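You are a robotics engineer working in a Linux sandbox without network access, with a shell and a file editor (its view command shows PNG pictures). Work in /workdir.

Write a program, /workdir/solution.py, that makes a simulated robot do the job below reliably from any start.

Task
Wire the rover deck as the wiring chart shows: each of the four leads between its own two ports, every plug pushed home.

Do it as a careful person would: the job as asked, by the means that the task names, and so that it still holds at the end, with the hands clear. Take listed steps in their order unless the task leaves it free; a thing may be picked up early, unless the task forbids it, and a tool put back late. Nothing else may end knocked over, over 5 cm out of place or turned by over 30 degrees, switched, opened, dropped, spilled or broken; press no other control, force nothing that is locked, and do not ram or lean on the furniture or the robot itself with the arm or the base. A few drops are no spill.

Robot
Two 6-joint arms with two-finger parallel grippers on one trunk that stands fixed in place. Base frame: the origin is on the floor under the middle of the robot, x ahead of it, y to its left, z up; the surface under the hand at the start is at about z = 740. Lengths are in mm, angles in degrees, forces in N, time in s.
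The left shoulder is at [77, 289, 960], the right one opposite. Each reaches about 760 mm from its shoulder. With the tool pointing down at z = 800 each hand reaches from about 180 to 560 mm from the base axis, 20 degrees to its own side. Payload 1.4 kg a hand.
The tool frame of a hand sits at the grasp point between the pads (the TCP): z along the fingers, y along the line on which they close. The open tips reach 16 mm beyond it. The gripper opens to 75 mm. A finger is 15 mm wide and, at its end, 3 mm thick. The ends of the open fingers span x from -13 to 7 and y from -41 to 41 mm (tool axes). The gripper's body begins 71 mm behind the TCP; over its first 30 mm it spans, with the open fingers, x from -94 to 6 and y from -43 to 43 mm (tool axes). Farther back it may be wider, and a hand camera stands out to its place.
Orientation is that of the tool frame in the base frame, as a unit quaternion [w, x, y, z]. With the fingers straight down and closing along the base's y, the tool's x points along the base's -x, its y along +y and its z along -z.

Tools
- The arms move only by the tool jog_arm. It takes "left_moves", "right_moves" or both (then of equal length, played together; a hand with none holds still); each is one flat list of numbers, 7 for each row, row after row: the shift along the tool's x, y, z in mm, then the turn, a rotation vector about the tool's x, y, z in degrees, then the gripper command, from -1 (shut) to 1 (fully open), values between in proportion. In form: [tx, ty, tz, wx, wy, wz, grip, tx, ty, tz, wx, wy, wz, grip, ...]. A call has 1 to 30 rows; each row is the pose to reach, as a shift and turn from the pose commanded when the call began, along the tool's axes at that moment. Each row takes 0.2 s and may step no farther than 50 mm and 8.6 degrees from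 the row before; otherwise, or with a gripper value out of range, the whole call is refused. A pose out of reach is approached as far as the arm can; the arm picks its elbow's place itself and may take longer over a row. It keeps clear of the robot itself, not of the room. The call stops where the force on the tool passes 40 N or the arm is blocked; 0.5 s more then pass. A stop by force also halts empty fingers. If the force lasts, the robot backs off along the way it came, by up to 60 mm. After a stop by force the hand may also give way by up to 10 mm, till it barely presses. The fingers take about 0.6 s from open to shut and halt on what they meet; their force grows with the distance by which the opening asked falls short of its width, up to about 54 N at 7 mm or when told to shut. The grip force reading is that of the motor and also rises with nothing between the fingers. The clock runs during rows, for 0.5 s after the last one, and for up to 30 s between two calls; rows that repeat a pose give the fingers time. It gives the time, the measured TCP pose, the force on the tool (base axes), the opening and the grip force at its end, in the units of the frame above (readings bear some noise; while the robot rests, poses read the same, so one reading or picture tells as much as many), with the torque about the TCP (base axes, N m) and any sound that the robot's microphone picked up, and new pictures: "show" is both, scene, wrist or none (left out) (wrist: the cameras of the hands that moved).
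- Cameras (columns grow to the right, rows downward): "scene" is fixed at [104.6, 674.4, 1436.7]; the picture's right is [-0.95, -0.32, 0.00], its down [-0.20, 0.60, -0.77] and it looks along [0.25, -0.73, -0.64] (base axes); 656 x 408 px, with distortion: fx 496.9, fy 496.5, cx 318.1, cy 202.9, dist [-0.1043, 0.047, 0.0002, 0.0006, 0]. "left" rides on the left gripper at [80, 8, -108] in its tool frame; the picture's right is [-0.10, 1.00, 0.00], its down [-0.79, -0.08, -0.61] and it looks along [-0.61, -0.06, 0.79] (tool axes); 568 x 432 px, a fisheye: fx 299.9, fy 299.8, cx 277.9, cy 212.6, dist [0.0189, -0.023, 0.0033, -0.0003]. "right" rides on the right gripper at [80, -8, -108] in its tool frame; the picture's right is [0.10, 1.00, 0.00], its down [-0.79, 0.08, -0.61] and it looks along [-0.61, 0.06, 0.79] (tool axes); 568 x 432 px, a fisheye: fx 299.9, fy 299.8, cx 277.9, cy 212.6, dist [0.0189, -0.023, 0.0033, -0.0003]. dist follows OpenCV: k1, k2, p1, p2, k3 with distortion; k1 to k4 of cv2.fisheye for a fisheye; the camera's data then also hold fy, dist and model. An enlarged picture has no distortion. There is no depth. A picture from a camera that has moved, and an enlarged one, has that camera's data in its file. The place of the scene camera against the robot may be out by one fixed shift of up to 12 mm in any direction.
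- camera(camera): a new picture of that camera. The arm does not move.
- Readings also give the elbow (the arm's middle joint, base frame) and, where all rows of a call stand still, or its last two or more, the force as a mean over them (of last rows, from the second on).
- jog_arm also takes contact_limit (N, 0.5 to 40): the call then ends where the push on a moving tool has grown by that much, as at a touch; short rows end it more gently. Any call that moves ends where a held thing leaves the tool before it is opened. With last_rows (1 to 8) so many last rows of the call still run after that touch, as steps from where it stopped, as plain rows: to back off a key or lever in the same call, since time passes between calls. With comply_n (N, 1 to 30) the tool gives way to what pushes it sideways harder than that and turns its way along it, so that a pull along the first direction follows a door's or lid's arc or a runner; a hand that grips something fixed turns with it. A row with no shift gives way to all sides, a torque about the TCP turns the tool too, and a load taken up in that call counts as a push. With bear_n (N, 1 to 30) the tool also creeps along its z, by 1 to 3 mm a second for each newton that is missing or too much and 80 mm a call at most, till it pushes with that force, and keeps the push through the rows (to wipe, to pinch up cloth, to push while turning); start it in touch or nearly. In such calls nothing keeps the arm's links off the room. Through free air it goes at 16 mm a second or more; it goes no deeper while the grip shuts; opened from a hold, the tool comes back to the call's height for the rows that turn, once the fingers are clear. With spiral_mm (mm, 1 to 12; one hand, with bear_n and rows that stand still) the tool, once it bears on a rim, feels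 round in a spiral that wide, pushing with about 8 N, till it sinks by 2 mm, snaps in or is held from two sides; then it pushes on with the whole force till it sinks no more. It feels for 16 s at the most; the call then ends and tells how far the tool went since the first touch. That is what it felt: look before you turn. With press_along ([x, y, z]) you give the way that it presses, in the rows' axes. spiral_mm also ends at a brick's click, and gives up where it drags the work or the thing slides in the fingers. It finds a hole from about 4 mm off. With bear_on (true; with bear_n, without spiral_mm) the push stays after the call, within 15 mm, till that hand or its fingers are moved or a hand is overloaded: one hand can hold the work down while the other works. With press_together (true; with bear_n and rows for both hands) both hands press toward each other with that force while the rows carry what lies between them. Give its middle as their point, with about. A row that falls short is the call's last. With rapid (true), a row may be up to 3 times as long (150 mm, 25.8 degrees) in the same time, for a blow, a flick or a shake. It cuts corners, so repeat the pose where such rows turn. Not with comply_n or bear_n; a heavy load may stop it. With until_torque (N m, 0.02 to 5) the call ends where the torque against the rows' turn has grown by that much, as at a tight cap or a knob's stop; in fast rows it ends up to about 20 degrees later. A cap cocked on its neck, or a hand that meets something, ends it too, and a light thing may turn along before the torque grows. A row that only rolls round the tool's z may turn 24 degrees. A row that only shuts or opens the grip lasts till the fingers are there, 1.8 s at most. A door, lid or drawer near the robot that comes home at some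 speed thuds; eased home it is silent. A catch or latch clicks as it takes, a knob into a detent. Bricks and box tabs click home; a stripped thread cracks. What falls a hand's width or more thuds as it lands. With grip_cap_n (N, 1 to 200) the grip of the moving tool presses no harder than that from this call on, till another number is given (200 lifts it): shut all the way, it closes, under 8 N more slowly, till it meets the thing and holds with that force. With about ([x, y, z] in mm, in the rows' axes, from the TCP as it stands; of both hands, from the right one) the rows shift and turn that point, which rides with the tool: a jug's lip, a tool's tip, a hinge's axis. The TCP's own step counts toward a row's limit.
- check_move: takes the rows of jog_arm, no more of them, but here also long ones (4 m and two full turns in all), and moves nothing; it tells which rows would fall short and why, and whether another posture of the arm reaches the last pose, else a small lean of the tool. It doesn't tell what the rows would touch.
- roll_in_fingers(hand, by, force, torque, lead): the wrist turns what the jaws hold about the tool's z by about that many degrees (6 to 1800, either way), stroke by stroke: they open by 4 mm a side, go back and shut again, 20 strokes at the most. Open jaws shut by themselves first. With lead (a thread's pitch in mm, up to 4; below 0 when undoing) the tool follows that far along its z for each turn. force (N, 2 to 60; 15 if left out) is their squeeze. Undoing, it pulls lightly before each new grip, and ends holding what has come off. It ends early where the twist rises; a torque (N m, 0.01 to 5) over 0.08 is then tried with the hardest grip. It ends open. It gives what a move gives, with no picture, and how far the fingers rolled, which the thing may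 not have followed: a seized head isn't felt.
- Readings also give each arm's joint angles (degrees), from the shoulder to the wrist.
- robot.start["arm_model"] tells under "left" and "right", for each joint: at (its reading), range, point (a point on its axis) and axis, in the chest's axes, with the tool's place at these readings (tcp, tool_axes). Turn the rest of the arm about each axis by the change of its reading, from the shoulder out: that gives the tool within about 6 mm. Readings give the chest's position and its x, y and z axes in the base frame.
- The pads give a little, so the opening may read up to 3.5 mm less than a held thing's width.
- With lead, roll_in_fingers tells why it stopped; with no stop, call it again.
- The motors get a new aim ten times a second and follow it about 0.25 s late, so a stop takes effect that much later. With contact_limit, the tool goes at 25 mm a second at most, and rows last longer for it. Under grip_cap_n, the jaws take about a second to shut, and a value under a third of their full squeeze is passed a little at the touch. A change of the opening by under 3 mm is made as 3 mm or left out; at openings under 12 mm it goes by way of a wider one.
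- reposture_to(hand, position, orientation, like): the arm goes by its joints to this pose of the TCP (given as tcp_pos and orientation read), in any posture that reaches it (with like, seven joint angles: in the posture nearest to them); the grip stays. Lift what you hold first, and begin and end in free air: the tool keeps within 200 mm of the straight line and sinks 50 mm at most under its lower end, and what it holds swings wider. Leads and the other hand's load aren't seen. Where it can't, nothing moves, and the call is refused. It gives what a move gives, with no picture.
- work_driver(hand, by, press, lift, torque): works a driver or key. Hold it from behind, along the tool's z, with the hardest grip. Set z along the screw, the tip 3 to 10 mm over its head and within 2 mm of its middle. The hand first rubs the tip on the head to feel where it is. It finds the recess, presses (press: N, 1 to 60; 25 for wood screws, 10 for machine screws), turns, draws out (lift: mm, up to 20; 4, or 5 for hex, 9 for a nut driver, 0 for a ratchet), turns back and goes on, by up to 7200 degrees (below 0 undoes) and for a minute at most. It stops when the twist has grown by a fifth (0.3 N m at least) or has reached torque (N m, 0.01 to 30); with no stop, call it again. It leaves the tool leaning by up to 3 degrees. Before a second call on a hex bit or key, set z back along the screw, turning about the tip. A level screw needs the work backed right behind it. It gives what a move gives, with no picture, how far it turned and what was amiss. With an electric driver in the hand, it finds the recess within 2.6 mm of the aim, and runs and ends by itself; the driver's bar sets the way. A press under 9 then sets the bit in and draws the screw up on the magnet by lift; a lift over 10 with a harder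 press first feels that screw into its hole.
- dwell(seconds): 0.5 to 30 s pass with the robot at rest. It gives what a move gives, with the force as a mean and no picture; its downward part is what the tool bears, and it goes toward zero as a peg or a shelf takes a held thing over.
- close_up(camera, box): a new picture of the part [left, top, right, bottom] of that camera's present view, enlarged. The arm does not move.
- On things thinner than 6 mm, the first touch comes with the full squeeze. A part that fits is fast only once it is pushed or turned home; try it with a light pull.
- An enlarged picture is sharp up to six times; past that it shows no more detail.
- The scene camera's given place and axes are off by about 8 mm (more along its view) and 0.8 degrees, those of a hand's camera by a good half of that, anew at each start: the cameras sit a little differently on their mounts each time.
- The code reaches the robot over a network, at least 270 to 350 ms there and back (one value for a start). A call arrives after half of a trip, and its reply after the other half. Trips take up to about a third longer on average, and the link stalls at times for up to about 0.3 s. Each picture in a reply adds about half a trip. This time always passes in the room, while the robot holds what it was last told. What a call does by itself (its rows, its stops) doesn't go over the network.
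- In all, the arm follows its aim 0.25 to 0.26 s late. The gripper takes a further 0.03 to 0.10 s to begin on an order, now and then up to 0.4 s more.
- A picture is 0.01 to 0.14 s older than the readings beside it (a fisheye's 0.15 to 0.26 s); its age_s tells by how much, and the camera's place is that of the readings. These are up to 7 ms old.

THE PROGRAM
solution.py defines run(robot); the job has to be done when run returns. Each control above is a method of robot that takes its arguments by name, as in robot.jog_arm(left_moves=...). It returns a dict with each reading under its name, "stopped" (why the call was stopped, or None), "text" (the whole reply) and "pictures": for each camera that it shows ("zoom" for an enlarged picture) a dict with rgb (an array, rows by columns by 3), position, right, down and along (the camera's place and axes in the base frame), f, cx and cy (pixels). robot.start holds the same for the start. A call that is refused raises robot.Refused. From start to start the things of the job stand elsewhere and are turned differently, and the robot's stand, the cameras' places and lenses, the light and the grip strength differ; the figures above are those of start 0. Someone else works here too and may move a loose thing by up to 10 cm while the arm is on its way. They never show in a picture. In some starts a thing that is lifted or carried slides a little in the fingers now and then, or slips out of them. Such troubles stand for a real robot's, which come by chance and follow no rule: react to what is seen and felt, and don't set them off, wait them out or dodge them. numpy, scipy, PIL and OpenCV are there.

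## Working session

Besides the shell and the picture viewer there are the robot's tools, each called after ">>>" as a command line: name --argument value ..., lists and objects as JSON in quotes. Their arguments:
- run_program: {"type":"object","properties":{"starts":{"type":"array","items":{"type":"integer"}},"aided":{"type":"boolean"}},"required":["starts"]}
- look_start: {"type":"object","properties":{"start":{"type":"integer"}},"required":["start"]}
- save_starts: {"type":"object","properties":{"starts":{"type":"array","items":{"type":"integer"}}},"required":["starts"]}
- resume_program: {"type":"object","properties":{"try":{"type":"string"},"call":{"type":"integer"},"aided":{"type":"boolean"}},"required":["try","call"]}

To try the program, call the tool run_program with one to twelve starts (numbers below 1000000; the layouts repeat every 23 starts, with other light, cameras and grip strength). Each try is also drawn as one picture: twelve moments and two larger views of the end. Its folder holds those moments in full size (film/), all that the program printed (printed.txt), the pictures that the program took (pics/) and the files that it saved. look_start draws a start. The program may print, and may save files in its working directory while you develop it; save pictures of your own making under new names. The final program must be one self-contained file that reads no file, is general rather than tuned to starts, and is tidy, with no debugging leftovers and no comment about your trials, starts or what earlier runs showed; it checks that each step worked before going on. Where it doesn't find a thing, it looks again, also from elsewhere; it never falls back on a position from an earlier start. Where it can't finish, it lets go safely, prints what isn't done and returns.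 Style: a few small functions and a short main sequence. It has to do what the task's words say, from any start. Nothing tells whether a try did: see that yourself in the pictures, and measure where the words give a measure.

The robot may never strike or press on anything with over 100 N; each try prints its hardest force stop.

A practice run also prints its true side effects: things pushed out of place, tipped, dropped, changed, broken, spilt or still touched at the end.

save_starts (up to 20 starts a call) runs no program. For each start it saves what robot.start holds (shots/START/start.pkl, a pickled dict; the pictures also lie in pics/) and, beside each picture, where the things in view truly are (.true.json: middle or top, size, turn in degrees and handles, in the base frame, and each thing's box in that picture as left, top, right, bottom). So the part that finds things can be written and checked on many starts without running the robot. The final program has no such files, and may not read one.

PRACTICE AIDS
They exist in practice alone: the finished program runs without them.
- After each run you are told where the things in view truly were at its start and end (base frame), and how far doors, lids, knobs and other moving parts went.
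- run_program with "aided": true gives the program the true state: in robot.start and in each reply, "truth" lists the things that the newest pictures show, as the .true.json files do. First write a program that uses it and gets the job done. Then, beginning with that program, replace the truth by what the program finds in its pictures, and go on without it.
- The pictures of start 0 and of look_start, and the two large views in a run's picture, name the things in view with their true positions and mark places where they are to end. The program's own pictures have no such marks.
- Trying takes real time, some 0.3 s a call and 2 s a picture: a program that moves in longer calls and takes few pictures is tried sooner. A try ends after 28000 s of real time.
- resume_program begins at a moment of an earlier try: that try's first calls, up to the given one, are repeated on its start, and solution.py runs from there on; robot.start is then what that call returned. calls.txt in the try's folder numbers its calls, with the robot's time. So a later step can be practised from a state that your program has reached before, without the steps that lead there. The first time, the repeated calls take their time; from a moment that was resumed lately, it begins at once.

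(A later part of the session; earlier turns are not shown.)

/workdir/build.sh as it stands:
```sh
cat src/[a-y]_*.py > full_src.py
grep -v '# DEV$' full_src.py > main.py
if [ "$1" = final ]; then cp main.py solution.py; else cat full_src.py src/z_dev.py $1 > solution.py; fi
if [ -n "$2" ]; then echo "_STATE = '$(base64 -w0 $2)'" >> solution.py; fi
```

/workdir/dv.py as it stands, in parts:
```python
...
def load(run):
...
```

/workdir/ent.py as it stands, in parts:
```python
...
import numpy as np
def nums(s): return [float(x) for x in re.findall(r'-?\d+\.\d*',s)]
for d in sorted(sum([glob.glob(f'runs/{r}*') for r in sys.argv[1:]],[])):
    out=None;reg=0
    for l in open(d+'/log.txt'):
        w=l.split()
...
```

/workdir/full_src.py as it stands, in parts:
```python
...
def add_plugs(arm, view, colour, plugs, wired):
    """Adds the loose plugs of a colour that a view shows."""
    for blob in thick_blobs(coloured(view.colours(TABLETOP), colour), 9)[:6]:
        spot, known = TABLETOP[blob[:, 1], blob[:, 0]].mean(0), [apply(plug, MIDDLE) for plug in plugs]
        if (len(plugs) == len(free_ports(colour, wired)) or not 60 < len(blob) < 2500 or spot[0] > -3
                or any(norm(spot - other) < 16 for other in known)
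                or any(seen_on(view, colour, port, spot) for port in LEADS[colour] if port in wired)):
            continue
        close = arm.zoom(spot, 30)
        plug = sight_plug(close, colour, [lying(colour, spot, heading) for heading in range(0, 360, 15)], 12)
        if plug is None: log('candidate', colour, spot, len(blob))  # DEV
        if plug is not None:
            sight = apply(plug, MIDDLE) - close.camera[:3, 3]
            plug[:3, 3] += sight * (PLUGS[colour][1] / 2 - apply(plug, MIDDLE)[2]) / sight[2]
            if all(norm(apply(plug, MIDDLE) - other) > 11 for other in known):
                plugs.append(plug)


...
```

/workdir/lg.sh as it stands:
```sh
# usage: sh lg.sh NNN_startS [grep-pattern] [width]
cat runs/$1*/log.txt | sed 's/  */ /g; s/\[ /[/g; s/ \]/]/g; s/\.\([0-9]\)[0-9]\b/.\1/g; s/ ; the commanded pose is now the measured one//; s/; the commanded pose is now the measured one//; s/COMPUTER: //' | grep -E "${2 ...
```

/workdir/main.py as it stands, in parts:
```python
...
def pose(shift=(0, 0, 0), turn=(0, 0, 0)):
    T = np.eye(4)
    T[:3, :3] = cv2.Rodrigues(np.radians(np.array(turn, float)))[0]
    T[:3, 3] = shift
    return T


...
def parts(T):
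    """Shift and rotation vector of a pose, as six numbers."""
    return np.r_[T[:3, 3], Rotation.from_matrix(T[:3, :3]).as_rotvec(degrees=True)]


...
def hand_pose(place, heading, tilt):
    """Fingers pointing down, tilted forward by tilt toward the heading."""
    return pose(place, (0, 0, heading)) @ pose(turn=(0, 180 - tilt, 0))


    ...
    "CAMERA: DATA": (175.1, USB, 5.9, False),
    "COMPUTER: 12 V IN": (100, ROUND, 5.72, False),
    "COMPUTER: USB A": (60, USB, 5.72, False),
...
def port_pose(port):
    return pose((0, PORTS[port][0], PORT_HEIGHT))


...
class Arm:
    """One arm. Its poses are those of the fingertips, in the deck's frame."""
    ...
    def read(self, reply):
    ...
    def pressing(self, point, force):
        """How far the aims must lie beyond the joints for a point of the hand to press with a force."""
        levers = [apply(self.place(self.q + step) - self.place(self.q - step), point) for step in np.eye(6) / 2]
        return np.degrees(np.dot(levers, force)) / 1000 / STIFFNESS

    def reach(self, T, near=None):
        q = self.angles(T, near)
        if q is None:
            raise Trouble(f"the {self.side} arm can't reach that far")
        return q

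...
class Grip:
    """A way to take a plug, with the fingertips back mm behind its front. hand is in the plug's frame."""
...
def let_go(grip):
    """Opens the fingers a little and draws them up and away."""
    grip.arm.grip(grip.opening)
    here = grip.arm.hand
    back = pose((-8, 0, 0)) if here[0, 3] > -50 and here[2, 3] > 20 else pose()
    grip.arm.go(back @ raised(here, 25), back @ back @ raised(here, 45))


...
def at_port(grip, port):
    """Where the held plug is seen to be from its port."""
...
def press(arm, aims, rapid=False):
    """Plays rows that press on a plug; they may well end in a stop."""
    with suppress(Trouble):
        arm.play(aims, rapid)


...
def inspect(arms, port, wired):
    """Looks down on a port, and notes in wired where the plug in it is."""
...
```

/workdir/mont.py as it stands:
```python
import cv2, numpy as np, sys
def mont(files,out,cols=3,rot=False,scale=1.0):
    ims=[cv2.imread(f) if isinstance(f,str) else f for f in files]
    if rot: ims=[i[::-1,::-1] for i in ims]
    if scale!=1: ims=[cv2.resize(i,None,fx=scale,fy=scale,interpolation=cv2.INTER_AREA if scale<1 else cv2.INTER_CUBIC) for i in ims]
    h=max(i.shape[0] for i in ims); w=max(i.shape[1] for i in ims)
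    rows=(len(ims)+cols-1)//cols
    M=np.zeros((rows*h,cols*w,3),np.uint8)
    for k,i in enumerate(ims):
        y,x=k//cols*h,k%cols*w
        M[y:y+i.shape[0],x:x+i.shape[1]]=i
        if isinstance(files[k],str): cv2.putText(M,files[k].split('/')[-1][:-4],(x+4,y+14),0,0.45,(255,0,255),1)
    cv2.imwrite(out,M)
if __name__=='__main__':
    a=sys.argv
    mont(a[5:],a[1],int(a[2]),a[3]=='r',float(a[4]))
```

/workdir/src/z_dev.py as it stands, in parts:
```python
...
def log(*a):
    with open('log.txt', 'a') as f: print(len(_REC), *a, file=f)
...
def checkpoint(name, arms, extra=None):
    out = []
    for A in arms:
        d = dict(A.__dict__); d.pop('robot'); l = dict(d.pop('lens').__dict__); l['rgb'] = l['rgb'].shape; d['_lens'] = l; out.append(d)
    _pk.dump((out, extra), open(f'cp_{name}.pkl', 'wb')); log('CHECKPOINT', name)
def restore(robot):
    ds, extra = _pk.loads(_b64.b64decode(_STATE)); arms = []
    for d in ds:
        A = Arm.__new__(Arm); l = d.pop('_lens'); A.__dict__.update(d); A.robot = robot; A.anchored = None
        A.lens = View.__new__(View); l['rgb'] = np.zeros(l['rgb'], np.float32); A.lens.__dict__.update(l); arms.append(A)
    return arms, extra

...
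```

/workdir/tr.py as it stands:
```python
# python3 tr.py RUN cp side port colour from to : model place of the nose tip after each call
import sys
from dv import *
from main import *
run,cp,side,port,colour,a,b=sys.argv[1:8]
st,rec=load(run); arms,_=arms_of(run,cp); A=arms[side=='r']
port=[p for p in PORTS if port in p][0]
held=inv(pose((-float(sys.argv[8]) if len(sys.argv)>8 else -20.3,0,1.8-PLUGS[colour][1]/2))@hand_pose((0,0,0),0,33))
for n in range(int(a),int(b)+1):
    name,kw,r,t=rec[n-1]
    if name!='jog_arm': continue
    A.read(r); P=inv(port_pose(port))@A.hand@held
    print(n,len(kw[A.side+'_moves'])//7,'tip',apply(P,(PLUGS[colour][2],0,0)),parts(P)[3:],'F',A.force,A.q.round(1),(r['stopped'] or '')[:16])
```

>>> run_program --starts '[4,10,11,13,15,16,18,19,20,21]'

```text
start 4: the program ran to its end; ended at 1222 s after 574 calls; force stops 0; side effects: none; picture: runs/027_start4/film.png
truly, at the start (base frame, mm): red deck lead middle [322.0, 87.0, 743.0]; red plug middle [282.0, -17.0, 746.0], turned 171.0 degrees; red plug middle [327.0, -24.0, 746.0], turned 171.0 degrees; blue deck lead middle [369.0, 180.0, 743.0]; blue plug middle [385.0, 69.0, 746.0], turned -162.0 degrees; blue plug middle [428.0, 85.0, 746.0], turned -160.0 degrees; green deck lead middle [456.0, -276.0, 743.0]; green plug middle [382.0, -189.0, 746.0], turned 28.0 degrees; green plug middle [423.0, -167.0, 746.0], turned 28.0 degrees; yellow deck lead middle [316.0, -301.0, 743.0]; yellow plug middle [259.0, -192.0, 747.0], turned 17.0 degrees; yellow plug middle [303.0, -179.0, 747.0], turned 17.0 degrees
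truly, at the end (base frame, mm): red deck lead middle [364.0, 130.0, 759.0]; red plug middle [466.0, 50.0, 776.0], turned -89.0 degrees; red plug middle [465.0, 212.0, 776.0], turned -89.0 degrees; blue deck lead middle [365.0, 55.0, 759.0]; blue plug middle [466.0, -30.0, 776.0], turned -91.0 degrees; blue plug middle [466.0, 125.0, 776.0], turned -89.0 degrees; green deck lead middle [363.0, -148.0, 762.0]; green plug middle [468.0, -70.0, 776.0], turned -86.0 degrees; green plug middle [468.0, -222.0, 776.0], turned -90.0 degrees; yellow deck lead middle [280.0, -288.0, 721.0]; yellow plug middle [205.0, -269.0, 558.0], turned 2.0 degrees; yellow plug middle [468.0, -310.0, 776.0], turned -91.0 degrees; gps receiver middle [410.0, 470.0, 748.0], turned -90.0 degrees; teal mailer right inner wall middle [374.0, 567.0, 741.0], turned to 0.0 degrees (shut 90.0, open 0.0); teal mailer right wall top middle [374.0, 599.0, 741.0], turned to 0.0 degrees (shut 90.0, open 0.0); teal mailer right front ear middle [291.0, 641.0, 741.0], turned to -0.0 degrees (shut 90.0, open 0.0)
truly, parts that move: teal mailer right inner wall turns from 90 (shut) to 0 (open) degrees: 0 at the start, 0 to 0 on the way, 0 at the end; teal mailer right wall top turns from 90 (shut) to 0 (open) degrees: 0 at the start, 0 to 0 on the way, 0 at the end; teal mailer right front ear turns from 90 (shut) to 0 (open) degrees: -0 at the start, -0 to -0 on the way, -0 at the end
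Trying again: the yellow plug is not where it was
Trying again: no loose plug can be taken
Trying again: no loose plug can be taken
Trying again: no loose plug can be taken
Trying again: no loose plug can be taken
Trying again: no loose plug can be taken
Trying again: no loose plug can be taken

start 10: the program ran to its end; ended at 714 s after 344 calls; force stops 0; side effects: none; picture: runs/027_start10/film.png
truly, at the start (base frame, mm): red deck lead middle [359.0, 195.0, 743.0]; red plug middle [306.0, 97.0, 746.0], turned 163.0 degrees; red plug middle [350.0, 84.0, 746.0], turned 163.0 degrees; blue deck lead middle [440.0, 148.0, 743.0]; blue plug middle [438.0, 37.0, 746.0], turned -169.0 degrees; blue plug middle [483.0, 46.0, 746.0], turned -169.0 degrees; green deck lead middle [440.0, -289.0, 743.0]; green plug middle [455.0, -174.0, 746.0], turned -18.0 degrees; green plug middle [498.0, -192.0, 746.0], turned -22.0 degrees; yellow deck lead middle [400.0, -189.0, 743.0]; yellow plug middle [414.0, -68.0, 747.0], turned -15.0 degrees; yellow plug middle [458.0, -81.0, 747.0], turned -18.0 degrees
truly, at the end (base frame, mm): red deck lead middle [415.0, 131.0, 760.0]; red plug middle [516.0, 50.0, 776.0], turned -90.0 degrees; red plug middle [516.0, 212.0, 776.0], turned -90.0 degrees; blue deck lead middle [414.0, 47.0, 758.0]; blue plug middle [516.0, -30.0, 776.0], turned -90.0 degrees; blue plug middle [516.0, 125.0, 776.0], turned -89.0 degrees; green deck lead middle [413.0, -149.0, 765.0]; green plug middle [518.0, -70.0, 776.0], turned -90.0 degrees; green plug middle [518.0, -222.0, 776.0], turned -90.0 degrees; yellow deck lead middle [426.0, -209.0, 759.0]; yellow plug middle [518.0, -310.0, 776.0], turned -91.0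 degrees; yellow plug middle [518.0, -110.0, 776.0], turned -90.0 degrees; gps receiver middle [460.0, 470.0, 748.0], turned -90.0 degrees; teal mailer right inner wall middle [424.0, 567.0, 741.0], turned to 0.0 degrees (shut 90.0, open 0.0); teal mailer right wall top middle [424.0, 599.0, 741.0], turned to 0.0 degrees (shut 90.0, open 0.0); teal mailer right front ear middle [341.0, 641.0, 741.0], turned to -0.0 degrees (shut 90.0, open 0.0)
truly, parts that move: teal mailer right inner wall turns from 90 (shut) to 0 (open) degrees: 0 at the start, 0 to 0 on the way, 0 at the end; teal mailer right wall top turns from 90 (shut) to 0 (open) degrees: 0 at the start, 0 to 0 on the way, 0 at the end; teal mailer right front ear turns from 90 (shut) to 0 (open) degrees: -0 at the start, -0 to -0 on the way, -0 at the end

start 11: the program ran to its end; ended at 894 s after 437 calls; force stops 0; side effects: none; picture: runs/027_start11/film.png
truly, at the start (base frame, mm): red deck lead middle [332.0, 112.0, 744.0]; red plug middle [299.0, 4.0, 746.0], turned 173.0 degrees; red plug middle [344.0, 3.0, 746.0], turned 173.0 degrees; blue deck lead middle [369.0, 181.0, 744.0]; blue plug middle [407.0, 79.0, 746.0], turned -144.0 degrees; blue plug middle [450.0, 101.0, 746.0], turned -147.0 degrees; green deck lead middle [482.0, -285.0, 743.0]; green plug middle [409.0, -197.0, 746.0], turned 28.0 degrees; green plug middle [449.0, -176.0, 746.0], turned 28.0 degrees; yellow deck lead middle [245.0, -223.0, 743.0]; yellow plug middle [283.0, -106.0, 747.0], turned -29.0 degrees; yellow plug middle [324.0, -128.0, 747.0], turned -29.0 degrees; gps receiver middle [410.0, 470.0, 748.0], turned -90.0 degrees; wiring chart middle [714.0, -55.0, 873.0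], turned -93.0 degrees
truly, at the end (base frame, mm): red deck lead middle [390.0, 115.0, 770.0]; red plug middle [466.0, 50.0, 776.0], turned -90.0 degrees; red plug middle [466.0, 212.0, 776.0], turned -89.0 degrees; blue deck lead middle [406.0, 86.0, 779.0]; blue plug middle [466.0, 125.0, 776.0], turned -89.0 degrees; blue plug middle [466.0, -29.0, 776.0], turned -92.0 degrees; green deck lead middle [431.0, -211.0, 774.0]; green plug middle [468.0, -70.0, 776.0], turned -88.0 degrees; green plug middle [468.0, -222.0, 776.0], turned -89.0 degrees; yellow deck lead middle [358.0, -208.0, 758.0]; yellow plug middle [468.0, -110.0, 776.0], turned -90.0 degrees; yellow plug middle [468.0, -309.0, 776.0], turned -92.0 degrees; gps receiver middle [410.0, 470.0, 748.0], turned -90.0 degrees; teal mailer right inner wall middle [373.0, 567.0, 741.0], turned to 0.0 degrees (shut 90.0, open 0.0); teal mailer right wall top middle [373.0, 599.0, 741.0], turned to 0.0 degrees (shut 90.0, open 0.0); teal mailer right front ear middle [291.0, 641.0, 741.0], turned to -0.0 degrees (shut 90.0, open 0.0)
truly, parts that move: teal mailer right inner wall turns from 90 (shut) to 0 (open) degrees: 0 at the start, 0 to 0 on the way, 0 at the end; teal mailer right wall top turns from 90 (shut) to 0 (open) degrees: 0 at the start, 0 to 0 on the way, 0 at the end; teal mailer right front ear turns from 90 (shut) to 0 (open) degrees: -0 at the start, -0 to -0 on the way, -0 at the end; teal mailer right outer wall turns from 90 (shut) to 0 (open) degrees: -0 at the start, -0 to -0 on the way, -0 at the end

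start 13: the program ran to its end; ended at 993 s after 460 calls; force stops 0; side effects: none; picture: runs/027_start13/film.png
truly, at the start (base frame, mm): red deck lead middle [356.0, 208.0, 744.0]; red plug middle [286.0, 121.0, 746.0], turned 156.0 degrees; red plug middle [329.0, 100.0, 746.0], turned 154.0 degrees; blue deck lead middle [380.0, 238.0, 746.0]; blue plug middle [414.0, 131.0, 746.0], turned -150.0 degrees; blue plug middle [453.0, 154.0, 746.0], turned -150.0 degrees; green deck lead middle [434.0, -225.0, 743.0]; green plug middle [417.0, -112.0, 746.0], turned -3.0 degrees; green plug middle [463.0, -114.0, 746.0], turned -3.0 degrees; yellow deck lead middle [339.0, -211.0, 743.0]; yellow plug middle [264.0, -113.0, 747.0], turned 27.0 degrees; yellow plug middle [305.0, -93.0, 747.0], turned 27.0 degrees; gps receiver middle [410.0, 570.0, 748.0], turned -90.0 degrees
truly, at the end (base frame, mm): red deck lead middle [383.0, 232.0, 762.0]; red plug middle [466.0, 150.0, 776.0], turned 90.0 degrees; red plug middle [465.0, 312.0, 776.0], turned 92.0 degrees; blue deck lead middle [408.0, 198.0, 772.0]; blue plug middle [466.0, 225.0, 775.0], turned -90.0 degrees; blue plug middle [465.0, 71.0, 776.0], turned -94.0 degrees; green deck lead middle [363.0, -45.0, 758.0]; green plug middle [468.0, 30.0, 776.0], turned -90.0 degrees; green plug middle [468.0, -122.0, 776.0], turned -91.0 degrees; yellow deck lead middle [358.0, -110.0, 758.0]; yellow plug middle [468.0, -10.0, 776.0], turned -90.0 degrees; yellow plug middle [468.0, -210.0, 776.0], turned -91.0 degrees; gps receiver middle [410.0, 570.0, 748.0], turned -90.0 degrees; teal mailer right inner wall middle [373.0, 667.0, 741.0], turned to 0.0 degrees (shut 90.0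, open 0.0); teal mailer right wall top middle [373.0, 699.0, 741.0], turned to 0.0 degrees (shut 90.0, open 0.0)
truly, parts that move: teal mailer right inner wall turns from 90 (shut) to 0 (open) degrees: 0 at the start, 0 to 0 on the way, 0 at the end; teal mailer right wall top turns from 90 (shut) to 0 (open) degrees: 0 at the start, 0 to 0 on the way, 0 at the end; teal mailer right front ear turns from 90 (shut) to 0 (open) degrees: -0 at the start, -0 to -0 on the way, -0 at the end; teal mailer right outer wall turns from 90 (shut) to 0 (open) degrees: -0 at the start, -0 to -0 on the way, -0 at the end
Trying again: the left hand is held back

start 15: the program ran to its end; ended at 1268 s after 610 calls; force stops 0; side effects: none; picture: runs/027_start15/film.png
truly, at the start (base frame, mm): red deck lead middle [438.0, 107.0, 743.0]; red plug middle [414.0, 14.0, 746.0], turned 154.0 degrees; red plug middle [456.0, -6.0, 746.0], turned 154.0 degrees; blue deck lead middle [498.0, 201.0, 743.0]; blue plug middle [458.0, 97.0, 746.0], turned 171.0 degrees; blue plug middle [503.0, 90.0, 746.0], turned 171.0 degrees; green deck lead middle [480.0, -203.0, 743.0]; green plug middle [421.0, -105.0, 746.0], turned 19.0 degrees; green plug middle [465.0, -90.0, 746.0], turned 19.0 degrees; yellow deck lead middle [374.0, -172.0, 743.0]; yellow plug middle [315.0, -64.0, 747.0], turned 18.0 degrees; yellow plug middle [359.0, -50.0, 747.0], turned 18.0 degrees
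truly, at the end (base frame, mm): red deck lead middle [438.0, 167.0, 770.0]; red plug middle [514.0, 262.0, 776.0], turned 42.0 degrees; red plug middle [516.0, 100.0, 776.0], turned -138.0 degrees; blue deck lead middle [436.0, 117.0, 767.0]; blue plug middle [515.0, 174.0, 776.0], turned -87.0 degrees; blue plug middle [516.0, 21.0, 776.0], turned -93.0 degrees; green deck lead middle [426.0, -95.0, 763.0]; green plug middle [518.0, -172.0, 776.0], turned -90.0 degrees; green plug middle [518.0, -20.0, 776.0], turned -90.0 degrees; yellow deck lead middle [358.0, -176.0, 743.0]; yellow plug middle [315.0, -64.0, 747.0], turned 11.0 degrees; yellow plug middle [358.0, -51.0, 747.0], turned 15.0 degrees; gps receiver middle [460.0, 520.0, 748.0], turned -90.0 degrees; teal mailer right inner wall middle [423.0, 617.0, 741.0], turned to 0.0 degrees (shut 90.0, open 0.0); teal mailer right wall top middle [423.0, 649.0, 741.0], turned to 0.0 degrees (shut 90.0, open 0.0); teal mailer right front ear middle [341.0, 691.0, 741.0], turned to -0.0 degrees (shut 90.0, open 0.0)
truly, parts that move: teal mailer right inner wall turns from 90 (shut) to 0 (open) degrees: 0 at the start, 0 to 0 on the way, 0 at the end; teal mailer right wall top turns from 90 (shut) to 0 (open) degrees: 0 at the start, 0 to 0 on the way, 0 at the end; teal mailer right front ear turns from 90 (shut) to 0 (open) degrees: -0 at the start, -0 to -0 on the way, -0 at the end

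start 16: the program ran to its end; ended at 761 s after 361 calls; force stops 0; side effects: none; picture: runs/027_start16/film.png
truly, at the start (base frame, mm): red deck lead middle [272.0, 155.0, 743.0]; red plug middle [244.0, 47.0, 746.0], turned 177.0 degrees; red plug middle [290.0, 45.0, 746.0], turned 177.0 degrees; blue deck lead middle [359.0, 251.0, 743.0]; blue plug middle [382.0, 142.0, 746.0], turned -156.0 degrees; blue plug middle [424.0, 161.0, 746.0], turned -156.0 degrees; green deck lead middle [453.0, -113.0, 743.0]; green plug middle [398.0, -13.0, 746.0], turned 17.0 degrees; green plug middle [442.0, 1.0, 746.0], turned 17.0 degrees; yellow deck lead middle [279.0, -201.0, 743.0]; yellow plug middle [266.0, -79.0, 747.0], turned -5.0 degrees; yellow plug middle [312.0, -82.0, 747.0], turned -5.0 degrees
truly, at the end (base frame, mm): red deck lead middle [364.0, 181.0, 760.0]; red plug middle [466.0, 100.0, 776.0], turned -90.0 degrees; red plug middle [466.0, 262.0, 776.0], turned -90.0 degrees; blue deck lead middle [363.0, 99.0, 760.0]; blue plug middle [465.0, 21.0, 777.0], turned -93.0 degrees; blue plug middle [466.0, 175.0, 776.0], turned -89.0 degrees; green deck lead middle [378.0, -97.0, 760.0]; green plug middle [468.0, -172.0, 776.0], turned -91.0 degrees; green plug middle [468.0, -20.0, 776.0], turned -90.0 degrees; yellow deck lead middle [358.0, -159.0, 759.0]; yellow plug middle [468.0, -60.0, 776.0], turned -90.0 degrees; yellow plug middle [468.0, -259.0, 776.0], turned -91.0 degrees; gps receiver middle [410.0, 520.0, 748.0], turned -90.0 degrees; teal mailer right inner wall middle [373.0, 617.0, 741.0], turned to 0.0 degrees (shut 90.0, open 0.0); teal mailer right wall top middle [373.0, 649.0, 741.0], turned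 to 0.0 degrees (shut 90.0, open 0.0); teal mailer right front ear middle [291.0, 691.0, 741.0], turned to -0.0 degrees (shut 90.0, open 0.0)
truly, parts that move: teal mailer right inner wall turns from 90 (shut) to 0 (open) degrees: 0 at the start, 0 to 0 on the way, 0 at the end; teal mailer right wall top turns from 90 (shut) to 0 (open) degrees: 0 at the start, 0 to 0 on the way, 0 at the end; teal mailer right front ear turns from 90 (shut) to 0 (open) degrees: -0 at the start, -0 to -0 on the way, -0 at the end; teal mailer right outer wall turns from 90 (shut) to 0 (open) degrees: -0 at the start, -0 to -0 on the way, -0 at the end; teal mailer right back ear turns from 90 (shut) to 0 (open) degrees: 0 at the start, 0 to 0 on the way, 0 at the end

start 18: the program ran to its end; ended at 909 s after 434 calls; force stops 0; side effects: none; picture: runs/027_start18/film.png
truly, at the start (base frame, mm): red deck lead middle [312.0, 280.0, 743.0]; red plug middle [319.0, 169.0, 746.0], turned -165.0 degrees; red plug middle [363.0, 181.0, 746.0], turned -165.0 degrees; blue deck lead middle [493.0, 203.0, 743.0]; blue plug middle [417.0, 121.0, 746.0], turned 149.0 degrees; blue plug middle [457.0, 97.0, 746.0], turned 149.0 degrees; green deck lead middle [530.0, -104.0, 743.0]; green plug middle [458.0, -16.0, 746.0], turned 28.0 degrees; green plug middle [499.0, 5.0, 746.0], turned 28.0 degrees; yellow deck lead middle [267.0, -114.0, 740.0]; yellow plug middle [311.0, 1.0, 747.0], turned -32.0 degrees; yellow plug middle [350.0, -23.0, 747.0], turned -32.0 degrees
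truly, at the end (base frame, mm): red deck lead middle [414.0, 231.0, 760.0]; red plug middle [516.0, 150.0, 776.0], turned -90.0 degrees; red plug middle [516.0, 312.0, 776.0], turned -89.0 degrees; blue deck lead middle [414.0, 148.0, 760.0]; blue plug middle [516.0, 70.0, 776.0], turned -91.0 degrees; blue plug middle [515.0, 225.0, 777.0], turned -90.0 degrees; green deck lead middle [418.0, -65.0, 761.0]; green plug middle [518.0, 30.0, 776.0], turned -90.0 degrees; green plug middle [518.0, -122.0, 776.0], turned -90.0 degrees; yellow deck lead middle [408.0, -111.0, 763.0]; yellow plug middle [518.0, -10.0, 776.0], turned -90.0 degrees; yellow plug middle [518.0, -210.0, 776.0], turned -90.0 degrees; gps receiver middle [460.0, 570.0, 748.0], turned -90.0 degrees; teal mailer right inner wall middle [423.0, 667.0, 741.0], turned to 0.0 degrees (shut 90.0, open 0.0); teal mailer right wall top middle [423.0, 699.0, 741.0], turned to 0.0 degrees (shut 90.0, open 0.0)
truly, parts that move: teal mailer right inner wall turns from 90 (shut) to 0 (open) degrees: 0 at the start, 0 to 0 on the way, 0 at the end; teal mailer right wall top turns from 90 (shut) to 0 (open) degrees: 0 at the start, 0 to 0 on the way, 0 at the end
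Trying again: the right hand is held back

start 19: the program ran to its end; ended at 1028 s after 489 calls; force stops 0; side effects: none; picture: runs/027_start19/film.png
truly, at the start (base frame, mm): red deck lead middle [304.0, 281.0, 743.0]; red plug middle [338.0, 174.0, 746.0], turned -150.0 degrees; red plug middle [378.0, 197.0, 746.0], turned -150.0 degrees; blue deck lead middle [478.0, 204.0, 743.0]; blue plug middle [431.0, 103.0, 746.0], turned 167.0 degrees; blue plug middle [476.0, 93.0, 746.0], turned 167.0 degrees; green deck lead middle [442.0, -152.0, 744.0]; green plug middle [473.0, -43.0, 746.0], turned -27.0 degrees; green plug middle [513.0, -63.0, 746.0], turned -28.0 degrees; yellow deck lead middle [382.0, -186.0, 744.0]; yellow plug middle [312.0, -80.0, 747.0], turned 24.0 degrees; yellow plug middle [357.0, -71.0, 747.0], turned 26.0 degrees
truly, at the end (base frame, mm): red deck lead middle [376.0, 296.0, 744.0]; red plug middle [342.0, 167.0, 746.0], turned -176.0 degrees; red plug middle [510.0, 268.0, 768.0], turned -106.0 degrees; blue deck lead middle [414.0, 97.0, 760.0]; blue plug middle [516.0, 20.0, 777.0], turned -90.0 degrees; blue plug middle [516.0, 175.0, 776.0], turned -89.0 degrees; green deck lead middle [414.0, -96.0, 760.0]; green plug middle [518.0, -20.0, 776.0], turned -90.0 degrees; green plug middle [518.0, -172.0, 776.0], turned -90.0 degrees; yellow deck lead middle [373.0, -182.0, 744.0]; yellow plug middle [311.0, -79.0, 747.0], turned 17.0 degrees; yellow plug middle [339.0, -63.0, 747.0], turned 27.0 degrees; gps receiver middle [460.0, 520.0, 748.0], turned -90.0 degrees; teal mailer right inner wall middle [423.0, 617.0, 741.0], turned to 0.0 degrees (shut 90.0, open 0.0); teal mailer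 right wall top middle [423.0, 649.0, 741.0], turned to 0.0 degrees (shut 90.0, open 0.0); teal mailer right front ear middle [341.0, 691.0, 741.0], turned to -0.0 degrees (shut 90.0, open 0.0)
truly, parts that move: teal mailer right inner wall turns from 90 (shut) to 0 (open) degrees: 0 at the start, 0 to 0 on the way, 0 at the end; teal mailer right wall top turns from 90 (shut) to 0 (open) degrees: 0 at the start, 0 to 0 on the way, 0 at the end; teal mailer right front ear turns from 90 (shut) to 0 (open) degrees: -0 at the start, -0 to -0 on the way, -0 at the end
Trying again: the fingers did not close on the green plug alone
Trying again: the right arm can't reach that far

start 20: the program ran to its end; ended at 703 s after 342 calls; force stops 0; side effects: none; picture: runs/027_start20/film.png
truly, at the start (base frame, mm): red deck lead middle [276.0, 28.0, 743.0]; red plug middle [283.0, -83.0, 746.0], turned -165.0 degrees; red plug middle [327.0, -71.0, 746.0], turned -165.0 degrees; blue deck lead middle [378.0, 45.0, 743.0]; blue plug middle [373.0, -66.0, 746.0], turned -171.0 degrees; blue plug middle [418.0, -59.0, 746.0], turned -171.0 degrees; green deck lead middle [396.0, -296.0, 743.0]; green plug middle [404.0, -182.0, 746.0], turned -16.0 degrees; green plug middle [448.0, -194.0, 746.0], turned -16.0 degrees; yellow deck lead middle [252.0, -290.0, 743.0]; yellow plug middle [271.0, -169.0, 747.0], turned -20.0 degrees; yellow plug middle [314.0, -184.0, 747.0], turned -20.0 degrees
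truly, at the end (base frame, mm): red deck lead middle [365.0, 80.0, 759.0]; red plug middle [466.0, 0.0, 776.0], turned -89.0 degrees; red plug middle [466.0, 162.0, 776.0], turned -89.0 degrees; blue deck lead middle [364.0, -2.0, 759.0]; blue plug middle [466.0, -80.0, 776.0], turned -90.0 degrees; blue plug middle [465.0, 75.0, 776.0], turned -88.0 degrees; green deck lead middle [436.0, -261.0, 775.0]; green plug middle [468.0, -121.0, 776.0], turned -88.0 degrees; green plug middle [467.0, -272.0, 776.0], turned -89.0 degrees; yellow deck lead middle [358.0, -260.0, 758.0]; yellow plug middle [468.0, -161.0, 776.0], turned -88.0 degrees; yellow plug middle [468.0, -359.0, 776.0], turned -92.0 degrees; gps receiver middle [410.0, 420.0, 748.0], turned -90.0 degrees; teal mailer right inner wall middle [374.0, 517.0, 741.0], turned to 0.0 degrees (shut 90.0, open 0.0); teal mailer right wall top middle [374.0, 549.0, 741.0], turned to 0.0 degrees (shut 90.0, open 0.0); teal mailer right front ear middle [291.0, 591.0, 741.0], turned to -0.0 degrees (shut 90.0, open 0.0)
truly, parts that move: teal mailer right inner wall turns from 90 (shut) to 0 (open) degrees: 0 at the start, 0 to 0 on the way, 0 at the end; teal mailer right wall top turns from 90 (shut) to 0 (open) degrees: 0 at the start, 0 to 0 on the way, 0 at the end; teal mailer right front ear turns from 90 (shut) to 0 (open) degrees: -0 at the start, -0 to -0 on the way, -0 at the end; teal mailer right outer wall turns from 90 (shut) to 0 (open) degrees: -0 at the start, -0 to -0 on the way, -0 at the end

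start 21: the program ran to its end; ended at 775 s after 363 calls; force stops 0; side effects: none; picture: runs/027_start21/film.png
truly, at the start (base frame, mm): red deck lead middle [396.0, 159.0, 743.0]; red plug middle [337.0, 64.0, 746.0], turned 160.0 degrees; red plug middle [380.0, 48.0, 746.0], turned 160.0 degrees; blue deck lead middle [483.0, 121.0, 743.0]; blue plug middle [453.0, 13.0, 746.0], turned 176.0 degrees; blue plug middle [499.0, 10.0, 746.0], turned 176.0 degrees; green deck lead middle [440.0, -247.0, 743.0]; green plug middle [448.0, -134.0, 746.0], turned -16.0 degrees; green plug middle [492.0, -146.0, 746.0], turned -16.0 degrees; yellow deck lead middle [326.0, -173.0, 743.0]; yellow plug middle [328.0, -50.0, 747.0], turned -12.0 degrees; yellow plug middle [373.0, -59.0, 747.0], turned -12.0 degrees
truly, at the end (base frame, mm): red deck lead middle [396.0, 159.0, 743.0]; red plug middle [337.0, 64.0, 746.0], turned 160.0 degrees; red plug middle [380.0, 48.0, 746.0], turned 160.0 degrees; blue deck lead middle [434.0, 76.0, 747.0]; blue plug middle [447.0, -25.0, 746.0], turned -155.0 degrees; blue plug middle [448.0, -34.0, 758.0], turned 177.0 degrees; green deck lead middle [421.0, -100.0, 767.0]; green plug middle [518.0, -172.0, 776.0], turned -148.0 degrees; green plug middle [518.0, -20.0, 776.0], turned -90.0 degrees; yellow deck lead middle [326.0, -173.0, 743.0]; yellow plug middle [328.0, -50.0, 747.0], turned -12.0 degrees; yellow plug middle [373.0, -59.0, 747.0], turned -12.0 degrees; gps receiver middle [460.0, 520.0, 748.0], turned -90.0 degrees; teal mailer right inner wall middle [423.0, 617.0, 741.0], turned to 0.0 degrees (shut 90.0, open 0.0); teal mailer right wall top middle [423.0, 649.0, 741.0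], turned to 0.0 degrees (shut 90.0, open 0.0); teal mailer right front ear middle [341.0, 691.0, 741.0], turned to -0.0 degrees (shut 90.0, open 0.0)
truly, parts that move: teal mailer right inner wall turns from 90 (shut) to 0 (open) degrees: 0 at the start, 0 to 0 on the way, 0 at the end; teal mailer right wall top turns from 90 (shut) to 0 (open) degrees: 0 at the start, 0 to 0 on the way, 0 at the end; teal mailer right front ear turns from 90 (shut) to 0 (open) degrees: -0 at the start, -0 to -0 on the way, -0 at the end; teal mailer right outer wall turns from 90 (shut) to 0 (open) degrees: -0 at the start, -0 to -0 on the way, -0 at the end
Trying again: the blue plug is not where it was
Trying again: the blue plug is not where it was
Trying again: the blue plug is not where it was
Trying again: the blue plug is not where it was
Trying again: the blue plug is not where it was
Trying again: the blue plug is not where it was
Trying again: the blue plug is not where it was
```

```bash
cd /workdir; cat > jb.py <<'EOF'
# compact job log: python3 jb.py RUN [from]
import sys,re,glob
def nums(s): return [float(x) for x in re.findall(r'-?\d+\.\d*',s)]
d=sorted(glob.glob(f'runs/{sys.argv[1]}*'),key=len)[0]; lo=int(sys.argv[2]) if len(sys.argv)>2 else 0; hi=int(sys.argv[3]) if len(sys.argv)>3 else 9999
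out='';cov=''
for l in open(d+'/log.txt'):
    w=l.split()
    if len(w)<2 or not w[0].isdigit() or not lo<=int(w[0])<=hi: continue
    if w[1]=='CHECKPOINT': out+='\n%s cp%s'%(w[0],w[2])
    elif w[1]=='cover': cov=' c'+w[3] if w[3]!='0' else ''
    elif w[1]=='JOB':
        port=l[l.index(w[2])+len(w[2])+1:l.index('[')].replace('COMPUTER: ','')[:5].strip(); n=nums(l[l.index('['):]); m=re.search(r'\] (l|r)\w+ (\d+) (\d+)',l)
        out+=' @%s %s %s [%d %d r%d h%d] %s b%s o%s (%d %d %d)%s'%(w[0],w[2][0],port,*map(round,n[:4]),*m.groups(),*map(round,n[4:7]),cov)+('' if 'None' in l else ' ->[%d %d r%d h%d]'%tuple(map(round,n[7:11])))
    elif w[1]=='RESEAT': out+=' RESEAT '+' '.join(w[2:])[-8:]
    elif w[1]=='width': out+=' w%.1f'%float(w[2])
    elif w[1]=='at': out+=' |%.1f'%nums(l)[0]
    elif w[1]=='push' and 'snap' in l: out+='S'
    elif w[1]=='inspect': n=nums(l); out+=' =>%.1f(%.1f)'%(n[1],n[0]) if n[0]>.3 else ' =>none'
    elif w[1]=='TROUBLE': out+=' !'+' '.join(w[3:])[:48]
    elif w[1]=='candidate': out+=' cand'
print(out.strip())
EOF
python3 jb.py 027_start15; python3 jb.py 027_start19
```

```text
38 cp0 @51 b CAMER [-29 70 r1 h-100] l b9 o28 (0 179 16) ->[-101 136 r0 h-75] w16.3
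62 cp1 @75 g DRIVE [-72 -76 r-2 h110] r b19 o23 (0 180 0) ->[-126 -61 r0 h75] w11.2
86 cp2 @99 b CAMER [-69 112 r0 h-89] l b21 o27 (0 147 0) c63 w16.1 |-14.5 |-5.0 |-9.7 |-9.8 |-5.5S |-0.4 =>-0.2(1.0)
134 cp3 @139 b USB B [-109 129 r70 h-80] l b19 o28 (0 160 0) c33 ->[-151 136 r44 h-69] w11.2
151 cp4 @157 b USB B [-142 115 r8 h-110] l b21 o27 (0 147 0) c1 w16.3 |-16.3 |-4.4S |-0.5 =>-0.1(1.0)
184 cp5 @196 r BATTE [-79 -21 r1 h-119] l b19 o24 (0 180 0) ->[-151 -14 r0 h-75] w12.2
208 cp6 @219 g DRIVE [-109 -79 r-1 h85] r b21 o22 (0 147 0) w11.0 |-19.4 |-5.7S |-1.9S =>0.0(0.9)
246 cp7 @251 g SERIA [-131 -60 r-3 h97] r b21 o30 (0 147 0) w11.0 |-19.9 |-3.3S |0.2 =>0.2(1.0)
276 cp8 @286 r BATTE [-123 -6 r0 h-110] l b21 o31 (0 147 0) w12.2 |-14.8S |-2.3S =>-2.6(1.0)
311 cp9 RESEAT 12 V OUT w12.2 |-4.3 |-4.1 |-9.2 =>-7.2(1.0)
325 cp10 RESEAT 12 V OUT w12.3 |-8.8 =>-7.6(0.9)
334 cp11 RESEAT 12 V OUT w12.2 |-8.9 =>none
343 cp12 @354 r BATTE [-47 256 r0 h22] l b21 o31 (0 147 0) w12.2 |-14.9S |-2.6S =>-2.6(1.0)
379 cp13 RESEAT 12 V OUT w12.2 |-4.8 |-4.9 |-9.6 =>none
393 cp14 cand cand @408 r BATTE [-10 258 r-6 h20] l b21 o31 (0 147 0) w12.3 |-15.8S |-2.0S =>-1.8(1.0)
433 cp15 RESEAT 12 V OUT w12.2 |-3.9 |-4.9 |-9.3 =>none
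447 cp16 cand cand @462 r BATTE [-10 259 r-6 h19] l b21 o31 (0 147 0) w12.2 |-15.3S |-2.4S =>-3.0(0.9)
487 cp17 RESEAT 12 V OUT w12.2 |-5.0 |-4.3 |-9.7 =>-7.6(0.9)
501 cp18 RESEAT 12 V OUT w12.2 |-8.4 =>-7.8(0.8)
510 cp19 RESEAT 12 V OUT w12.3 |-9.2 =>-9.6(0.6)
519 cp20 RESEAT 12 V OUT w11.8 |-8.2 =>-10.2(0.6)
528 cp21 RESEAT 12 V OUT w11.8 |-8.7 =>-5.3(0.4)
537 cp22 cand cand @554 r 12 V [-177 -2 r7 h-98] l b21 o31 (0 147 0) w12.2 |-15.0 |-5.1S |-0.2 =>0.1(1.0)
578 cp23 @583 r BATTE [-30 242 r0 h7] l b21 o31 (0 147 0) w12.0 |-17.3S |-2.6S =>-2.2(1.0)
38 cp0 @58 g DRIVE [-7 -47 r-3 h62] r b45 o23 (-4 147 -13) ->[-71 11 r0 h50] w0.0 !fingers did not close on the green plug alone
66 cp1 @86 g DRIVE [-6 -43 r-3 h64] r b45 o23 (-4 147 -13) ->[-76 14 r0 h75] !right arm can't reach that far
88 cp2 @110 g SERIA [-55 -28 r1 h64] r b21 o30 (0 147 0) w11.0 |-20.5 |-5.1S |-0.5 =>0.2(1.0)
134 cp3 @139 g DRIVE [-9 -32 r-1 h49] r b45 o23 (0 147 0) ->[-71 -64 r0 h50] w6.7
150 cp4 @155 g DRIVE [-22 -78 r0 h32] r b21 o30 (0 147 0) w11.0 |-19.8 |-6.0S |-2.0S =>0.1(1.0)
181 cp5 @206 b CAMER [-55 76 r1 h-103] l b19 o28 (0 180 0) ->[-76 36 r0 h-75] w16.3
217 cp6 @239 b CAMER [-80 39 r2 h-83] l b21 o27 (0 147 0) w16.1 |-13.2S |-2.1S =>-1.5(1.0)
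264 cp7 RESEAT RA: DATA w16.3 |-1.0 |0.3 =>-0.1(1.0)
276 cp8 @281 b USB B [-106 73 r0 h-70] l b21 o35 (0 147 0) w16.1 |-16.4 |-5.1S |-0.8 =>0.1(1.0)
306 cp9 @327 r BATTE [-166 181 r0 h-64] l b21 o31 (0 147 0) w12.0 |-15.8S |-2.4S =>-2.5(1.0)
351 cp10 RESEAT 12 V OUT w12.2 |-2.6 |-2.1 |-8.8 =>-7.2(1.0)
365 cp11 RESEAT 12 V OUT w12.0 |-7.9 |-4.1 |-8.5 =>-7.7(0.9)
379 cp12 RESEAT 12 V OUT w12.0 |-9.2 =>-7.8(1.0)
388 cp13 RESEAT 12 V OUT w12.0 |-9.0 =>-7.8(0.9)
397 cp14 RESEAT 12 V OUT w12.0 |-9.5 =>-7.9(0.9)
406 cp15 RESEAT 12 V OUT w12.2 |-9.5 =>-7.7(1.0)
415 cp16 RESEAT 12 V OUT w12.0 |-9.0 =>-7.7(0.9)
424 cp17 RESEAT 12 V OUT w12.2 |-9.6 =>-8.1(0.9)
433 cp18 RESEAT 12 V OUT w12.0 |-9.3 =>-8.0(0.9)
442 cp19 RESEAT 12 V OUT w12.0 |-8.9 =>-8.3(0.9)
451 cp20 RESEAT 12 V OUT w12.0 |-9.3 =>-8.3(0.9)
460 cp21 RESEAT 12 V OUT w12.0 |-9.2 =>-8.7(0.9)
469 cp22 RESEAT 12 V OUT w12.0 |-9.2 =>-8.3(0.9)
478 cp23 RESEAT 12 V OUT w12.0 |-9.4 =>-8.5(0.9)
```

```bash
cd /workdir && python3 tr.py 027_start15 9 l BATT red 299 320 | cut -c1-150; sh lg.sh 027_start15 ' at |held|insp' 100 | awk '$1>=296 && $1<=325'; python3 - <<'EOF'
from dv import *
st,rec=load('027_start15')
for n in (305,318): print(rec[n-1][0],rec[n-1][2]['text'][:330].replace('\n',' / '))
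EOF
```

```text
299 6 tip [-5.38 -0.09  0.17] [-0.59 -0.73  1.34] F [-0.8 -0.9 -1.6] [  4.5  31.8 115.3  -0.3  91.    7.7] 
301 6 tip [-5.26  0.95 -4.3 ] [-0.67  1.05  1.51] F [-2.8  0.   0.2] [  4.3  33.1 113.3   2.2  90.8   7.8] 
302 17 tip [ 0.   0.9 -0.2] [-0.87  1.69  0.96] F [-5.6 -0.7  2.2] [  4.   33.6 110.8   4.8  90.1   7.2] 
303 30 tip [8.79 0.58 1.09] [-1.    0.01  1.08] F [-11.1   0.    0.9] [  4.   34.2 110.3   2.9  90.2   7.3] 
304 2 tip [7.48 0.56 0.5 ] [-0.85  0.26  1.  ] F [-1.3 -0.5  2. ] [  4.   34.2 110.4   3.1  90.3   7.2] 
306 12 tip [ 4.66 -0.65  0.85] [-1.02  1.09  0.69] F [-3.3 -0.9 -4.4] [  4.1  34.  110.1   4.4  89.9   7.1] stopped in row 7
307 2 tip [11.08 -0.54  3.73] [-1.11 -0.45  0.7 ] F [-0.3  0.   0.3] [  4.   34.  110.1   2.8  89.9   7. ] 
308 3 tip [ 1.1  -0.53 48.62] [-1.18 -2.44  0.72] F [ 3.   0.1 -0.6] [  4.2  25.5 112.3   7.   90.1   7.1] 
310 18 tip [ 2.58  0.13 63.66] [ 0.12 24.32  0.11] F [-8.1  0.1 -1.9] [ 3.7 46.6 65.7 59.4 89.   6.2] 
312 18 tip [-21.5    1.45  51.34] [0.05 0.67 0.78] F [ 3.6 -0.3 -0.3] [  4.6  22.5 114.1  11.4  91.2   7. ] 
314 13 tip [ 5.72 -0.98 -1.05] [0.08 0.04 0.68] F [0.4 0.5 1.8] [  4.6  34.1 111.2   2.3  91.2   6.9] 
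315 2 tip [ 5.47 -1.47 -1.48] [ 0.   -0.08  0.54] F [-0.1 -0.6  2.1] [  4.7  34.  111.4   2.   91.1   6.9] 
317 12 tip [ 6.1  -0.48 -0.85] [0.15 0.04 0.82] F [-2.7  0.2 -3.9] [  4.6  34.1 111.    2.4  91.4   7. ] stopped in row 7
319 14 tip [-9.03 -0.75  0.78] [0.19 2.27 0.55] F [-7.5  0.8  1.7] [  4.7  32.2 112.4   5.1  91.1   6.9] stopped in row 7
297 held 0.6 [-20.1 0.1 -4.6 -1.9 146.0 -0.0] 12.2
300 held 0.7 [-20.2 0.1 -4.7 -2.0 146.8 -0.2] 12.2
300 at [-14.8 -1.1 0.4 -0.4 -0.6 -0.2] model [-15.9 -1.3 1.1]
305 held 0.6 [-20.1 0.1 -4.7 -2.3 147.2 -0.2] 12.0
305 at [-2.2 -0.4 1. -0.7 0.0 -0.7] model [-2.9 -0.8 1.4]
311 inspect BATTERY: 12 V OUT 0.9 [-2.5 -0. 0.0 -1.0 2.2 0.6]
316 held 0.6 [-18.7 0.0 -5.4 -2.2 138.2 -1.0] 12.2
316 at [-4.3 -0.1 -2.9 0.7 8.7 -0.8] model [-5.4 -1.0 -2.5]
318 held 0.7 [-18.6 0.1 -5.4 -2.6 137.9 -1.2] 12.2
318 at [-4.1 -0.3 -2.9 1.1 8.9 -0.9] model [-4.9 -0.2 -1.9]
320 held 0.7 [-18.1 0.1 -6.5 -2.3 142.9 -0.0] 12.2
320 at [-9.2 -0.4 1.3 0.0 2.9 -1.0] model [-20.7 -0.4 2.9]
325 inspect BATTERY: 12 V OUT 0.9 [-7.1 -2.0 -0.1 -7.0 -0.7 11.9]
close_up 1.63 times; it has an f, cx and cy of its own
close_up 1.63 times; it has an f, cx and cy of its own
```

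```bash
cd /workdir && cat > x1.py <<'EOF'
@harness
def run(robot):
    arms, wired = restore(robot)
    A = arms[0]; A.read(robot.start); A.opening = 0; A.anchored = Arm.stops; A.snapped = False
    port = "BATTERY: 12 V OUT"
    g = Grip(A, 'red', 33); g.held = inv(pose((-20.1, 0.1, -4.7)) @ hand_pose((0, 0, 0), 0, 33))
    A.aim = A.reach(port_pose(port) @ inv(g.held))
    def st(name):
        P = inv(port_pose(port)) @ A.hand @ g.held
        log(name, P[:3, 3], parts(P)[3:], 'F', A.force, A.snapped)
    st('start')
    f = A.pressing(g.held[:3, 3], (1, 0, 0))
    at_port(g, port)
    for prof in ((6, 12, 18, 28, 28, 18, 12, 6, 3, 0), (7, 14, 21, 38, 38, 21, 14, 7, 3, 0), (7, 14, 20, 38, 46, 30, 18, 12, 6, 3, 0)):
        a = A.aim
        press(A, [a + k * f for k in prof], True); st(str(max(prof)))
        at_port(g, port)
    let_go(g); inspect(arms, port, wired)
EOF
sh build.sh x1.py runs/027_start15/cp_9.pkl
```

```text
(no output)
```

>>> resume_program --try "runs/027_start15" --call 304

```text
start 15: the program ran to its end; ended at 653 s after 12 calls; force stops 0; side effects: none; picture: runs/028_start15/film.png
truly, at the start (base frame, mm): red deck lead middle [438.0, 107.0, 743.0]; red plug middle [414.0, 14.0, 746.0], turned 154.0 degrees; red plug middle [456.0, -6.0, 746.0], turned 154.0 degrees; blue deck lead middle [498.0, 201.0, 743.0]; blue plug middle [458.0, 97.0, 746.0], turned 171.0 degrees; blue plug middle [503.0, 90.0, 746.0], turned 171.0 degrees; green deck lead middle [480.0, -203.0, 743.0]; green plug middle [421.0, -105.0, 746.0], turned 19.0 degrees; green plug middle [465.0, -90.0, 746.0], turned 19.0 degrees; yellow deck lead middle [374.0, -172.0, 743.0]; yellow plug middle [315.0, -64.0, 747.0], turned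 18.0 degrees; yellow plug middle [359.0, -50.0, 747.0], turned 18.0 degrees
truly, at the end (base frame, mm): red deck lead middle [412.0, 144.0, 758.0]; red plug middle [500.0, 240.0, 746.0], turned -105.0 degrees; red plug middle [355.0, 5.0, 748.0], turned 83.0 degrees; blue deck lead middle [432.0, 111.0, 762.0]; blue plug middle [516.0, 174.0, 776.0], turned -88.0 degrees; blue plug middle [516.0, 21.0, 776.0], turned -92.0 degrees; green deck lead middle [426.0, -95.0, 763.0]; green plug middle [518.0, -172.0, 776.0], turned -90.0 degrees; green plug middle [518.0, -20.0, 776.0], turned -90.0 degrees; yellow deck lead middle [358.0, -176.0, 743.0]; yellow plug middle [315.0, -64.0, 747.0], turned 11.0 degrees; yellow plug middle [358.0, -51.0, 747.0], turned 15.0 degrees; gps receiver middle [460.0, 520.0, 748.0], turned -90.0 degrees; wiring chart middle [805.0, 20.0, 873.0], turned -90.0 degrees; teal mailer right inner wall middle [423.0, 617.0, 741.0], turned to 0.0 degrees (shut 90.0, open 0.0); teal mailer right wall top middle [423.0, 649.0, 741.0], turned to 0.0 degrees (shut 90.0, open 0.0)
truly, parts that move: teal mailer right inner wall turns from 90 (shut) to 0 (open) degrees: 0 at the start, 0 to 0 on the way, 0 at the end; teal mailer right wall top turns from 90 (shut) to 0 (open) degrees: 0 at the start, 0 to 0 on the way, 0 at the end; teal mailer right front ear turns from 90 (shut) to 0 (open) degrees: -0 at the start, -0 to -0 on the way, -0 at the end
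```

```bash
cd /workdir && sh lg.sh 028 . 170 | grep -v 'push\|reg'
```

```text
0 start [-1.6 0.4 0.6] [-0.8 0.2 1.] F [-2.9 -0.9 1.2] False
1 held 0.6 [-20.1 0.1 -4.7 -1.0 147.1 0.1] 12.0
1 at [-2.3 -0.0 1.0 -1.2 0.2 0.0] model [-1.6 0.0 0.7]
2 REPLY stopped in row 7 (left hand): the arm was blocked []
2 28 [-2.2 -0.6 0.6] [-0.7 0.4 -0.1] F [-0.7 -1.3 -4.7] False
3 held 0.6 [-20.1 0.1 -4.7 -1.5 147.0 0.0] 12.0
3 at [-2.4 -0.2 1.0 -0.9 0.3 -0.5] model [-2.2 -0.8 0.6]
4 REPLY stopped in row 7 (left hand): the arm was blocked ['heard: pop']
4 38 [-18.2 -1.8 -0.1] [-0.5 3.4 -1.0] F [-3.8 0.3 0.9] False
5 held 0.6 [-20. 0.1 -4.5 -1.7 146.7 -0.0] 12.0
5 at [-9.0 -0.3 0.9 -0.8 0.4 -0.9] model [-18.4 -1.9 -0.4]
6 REPLY stopped in row 7 (left hand): the arm was blocked []
6 46 [-12.3 -1.2 30.2] [-1.2 -6.5 -0.9] F [-5.3 0.2 2.7] False
7 held 0.6 [-20.0 0.2 -4.3 -1.4 145.1 0.1] 12.0
7 at [-2.9 -1.5 29.6 -1.6 -5.0 -0.8] model [-12.1 -1.2 29.4]
12 inspect BATTERY: 12 V OUT 0.0 [0. 0. 0. 0. 0. 0.]
12 real time 35.5785768032074 cpu 1.89866412 {'close_up': (5, 10), 'jog_arm': (6, 24), 'reposture_to': (1, 1)}
```

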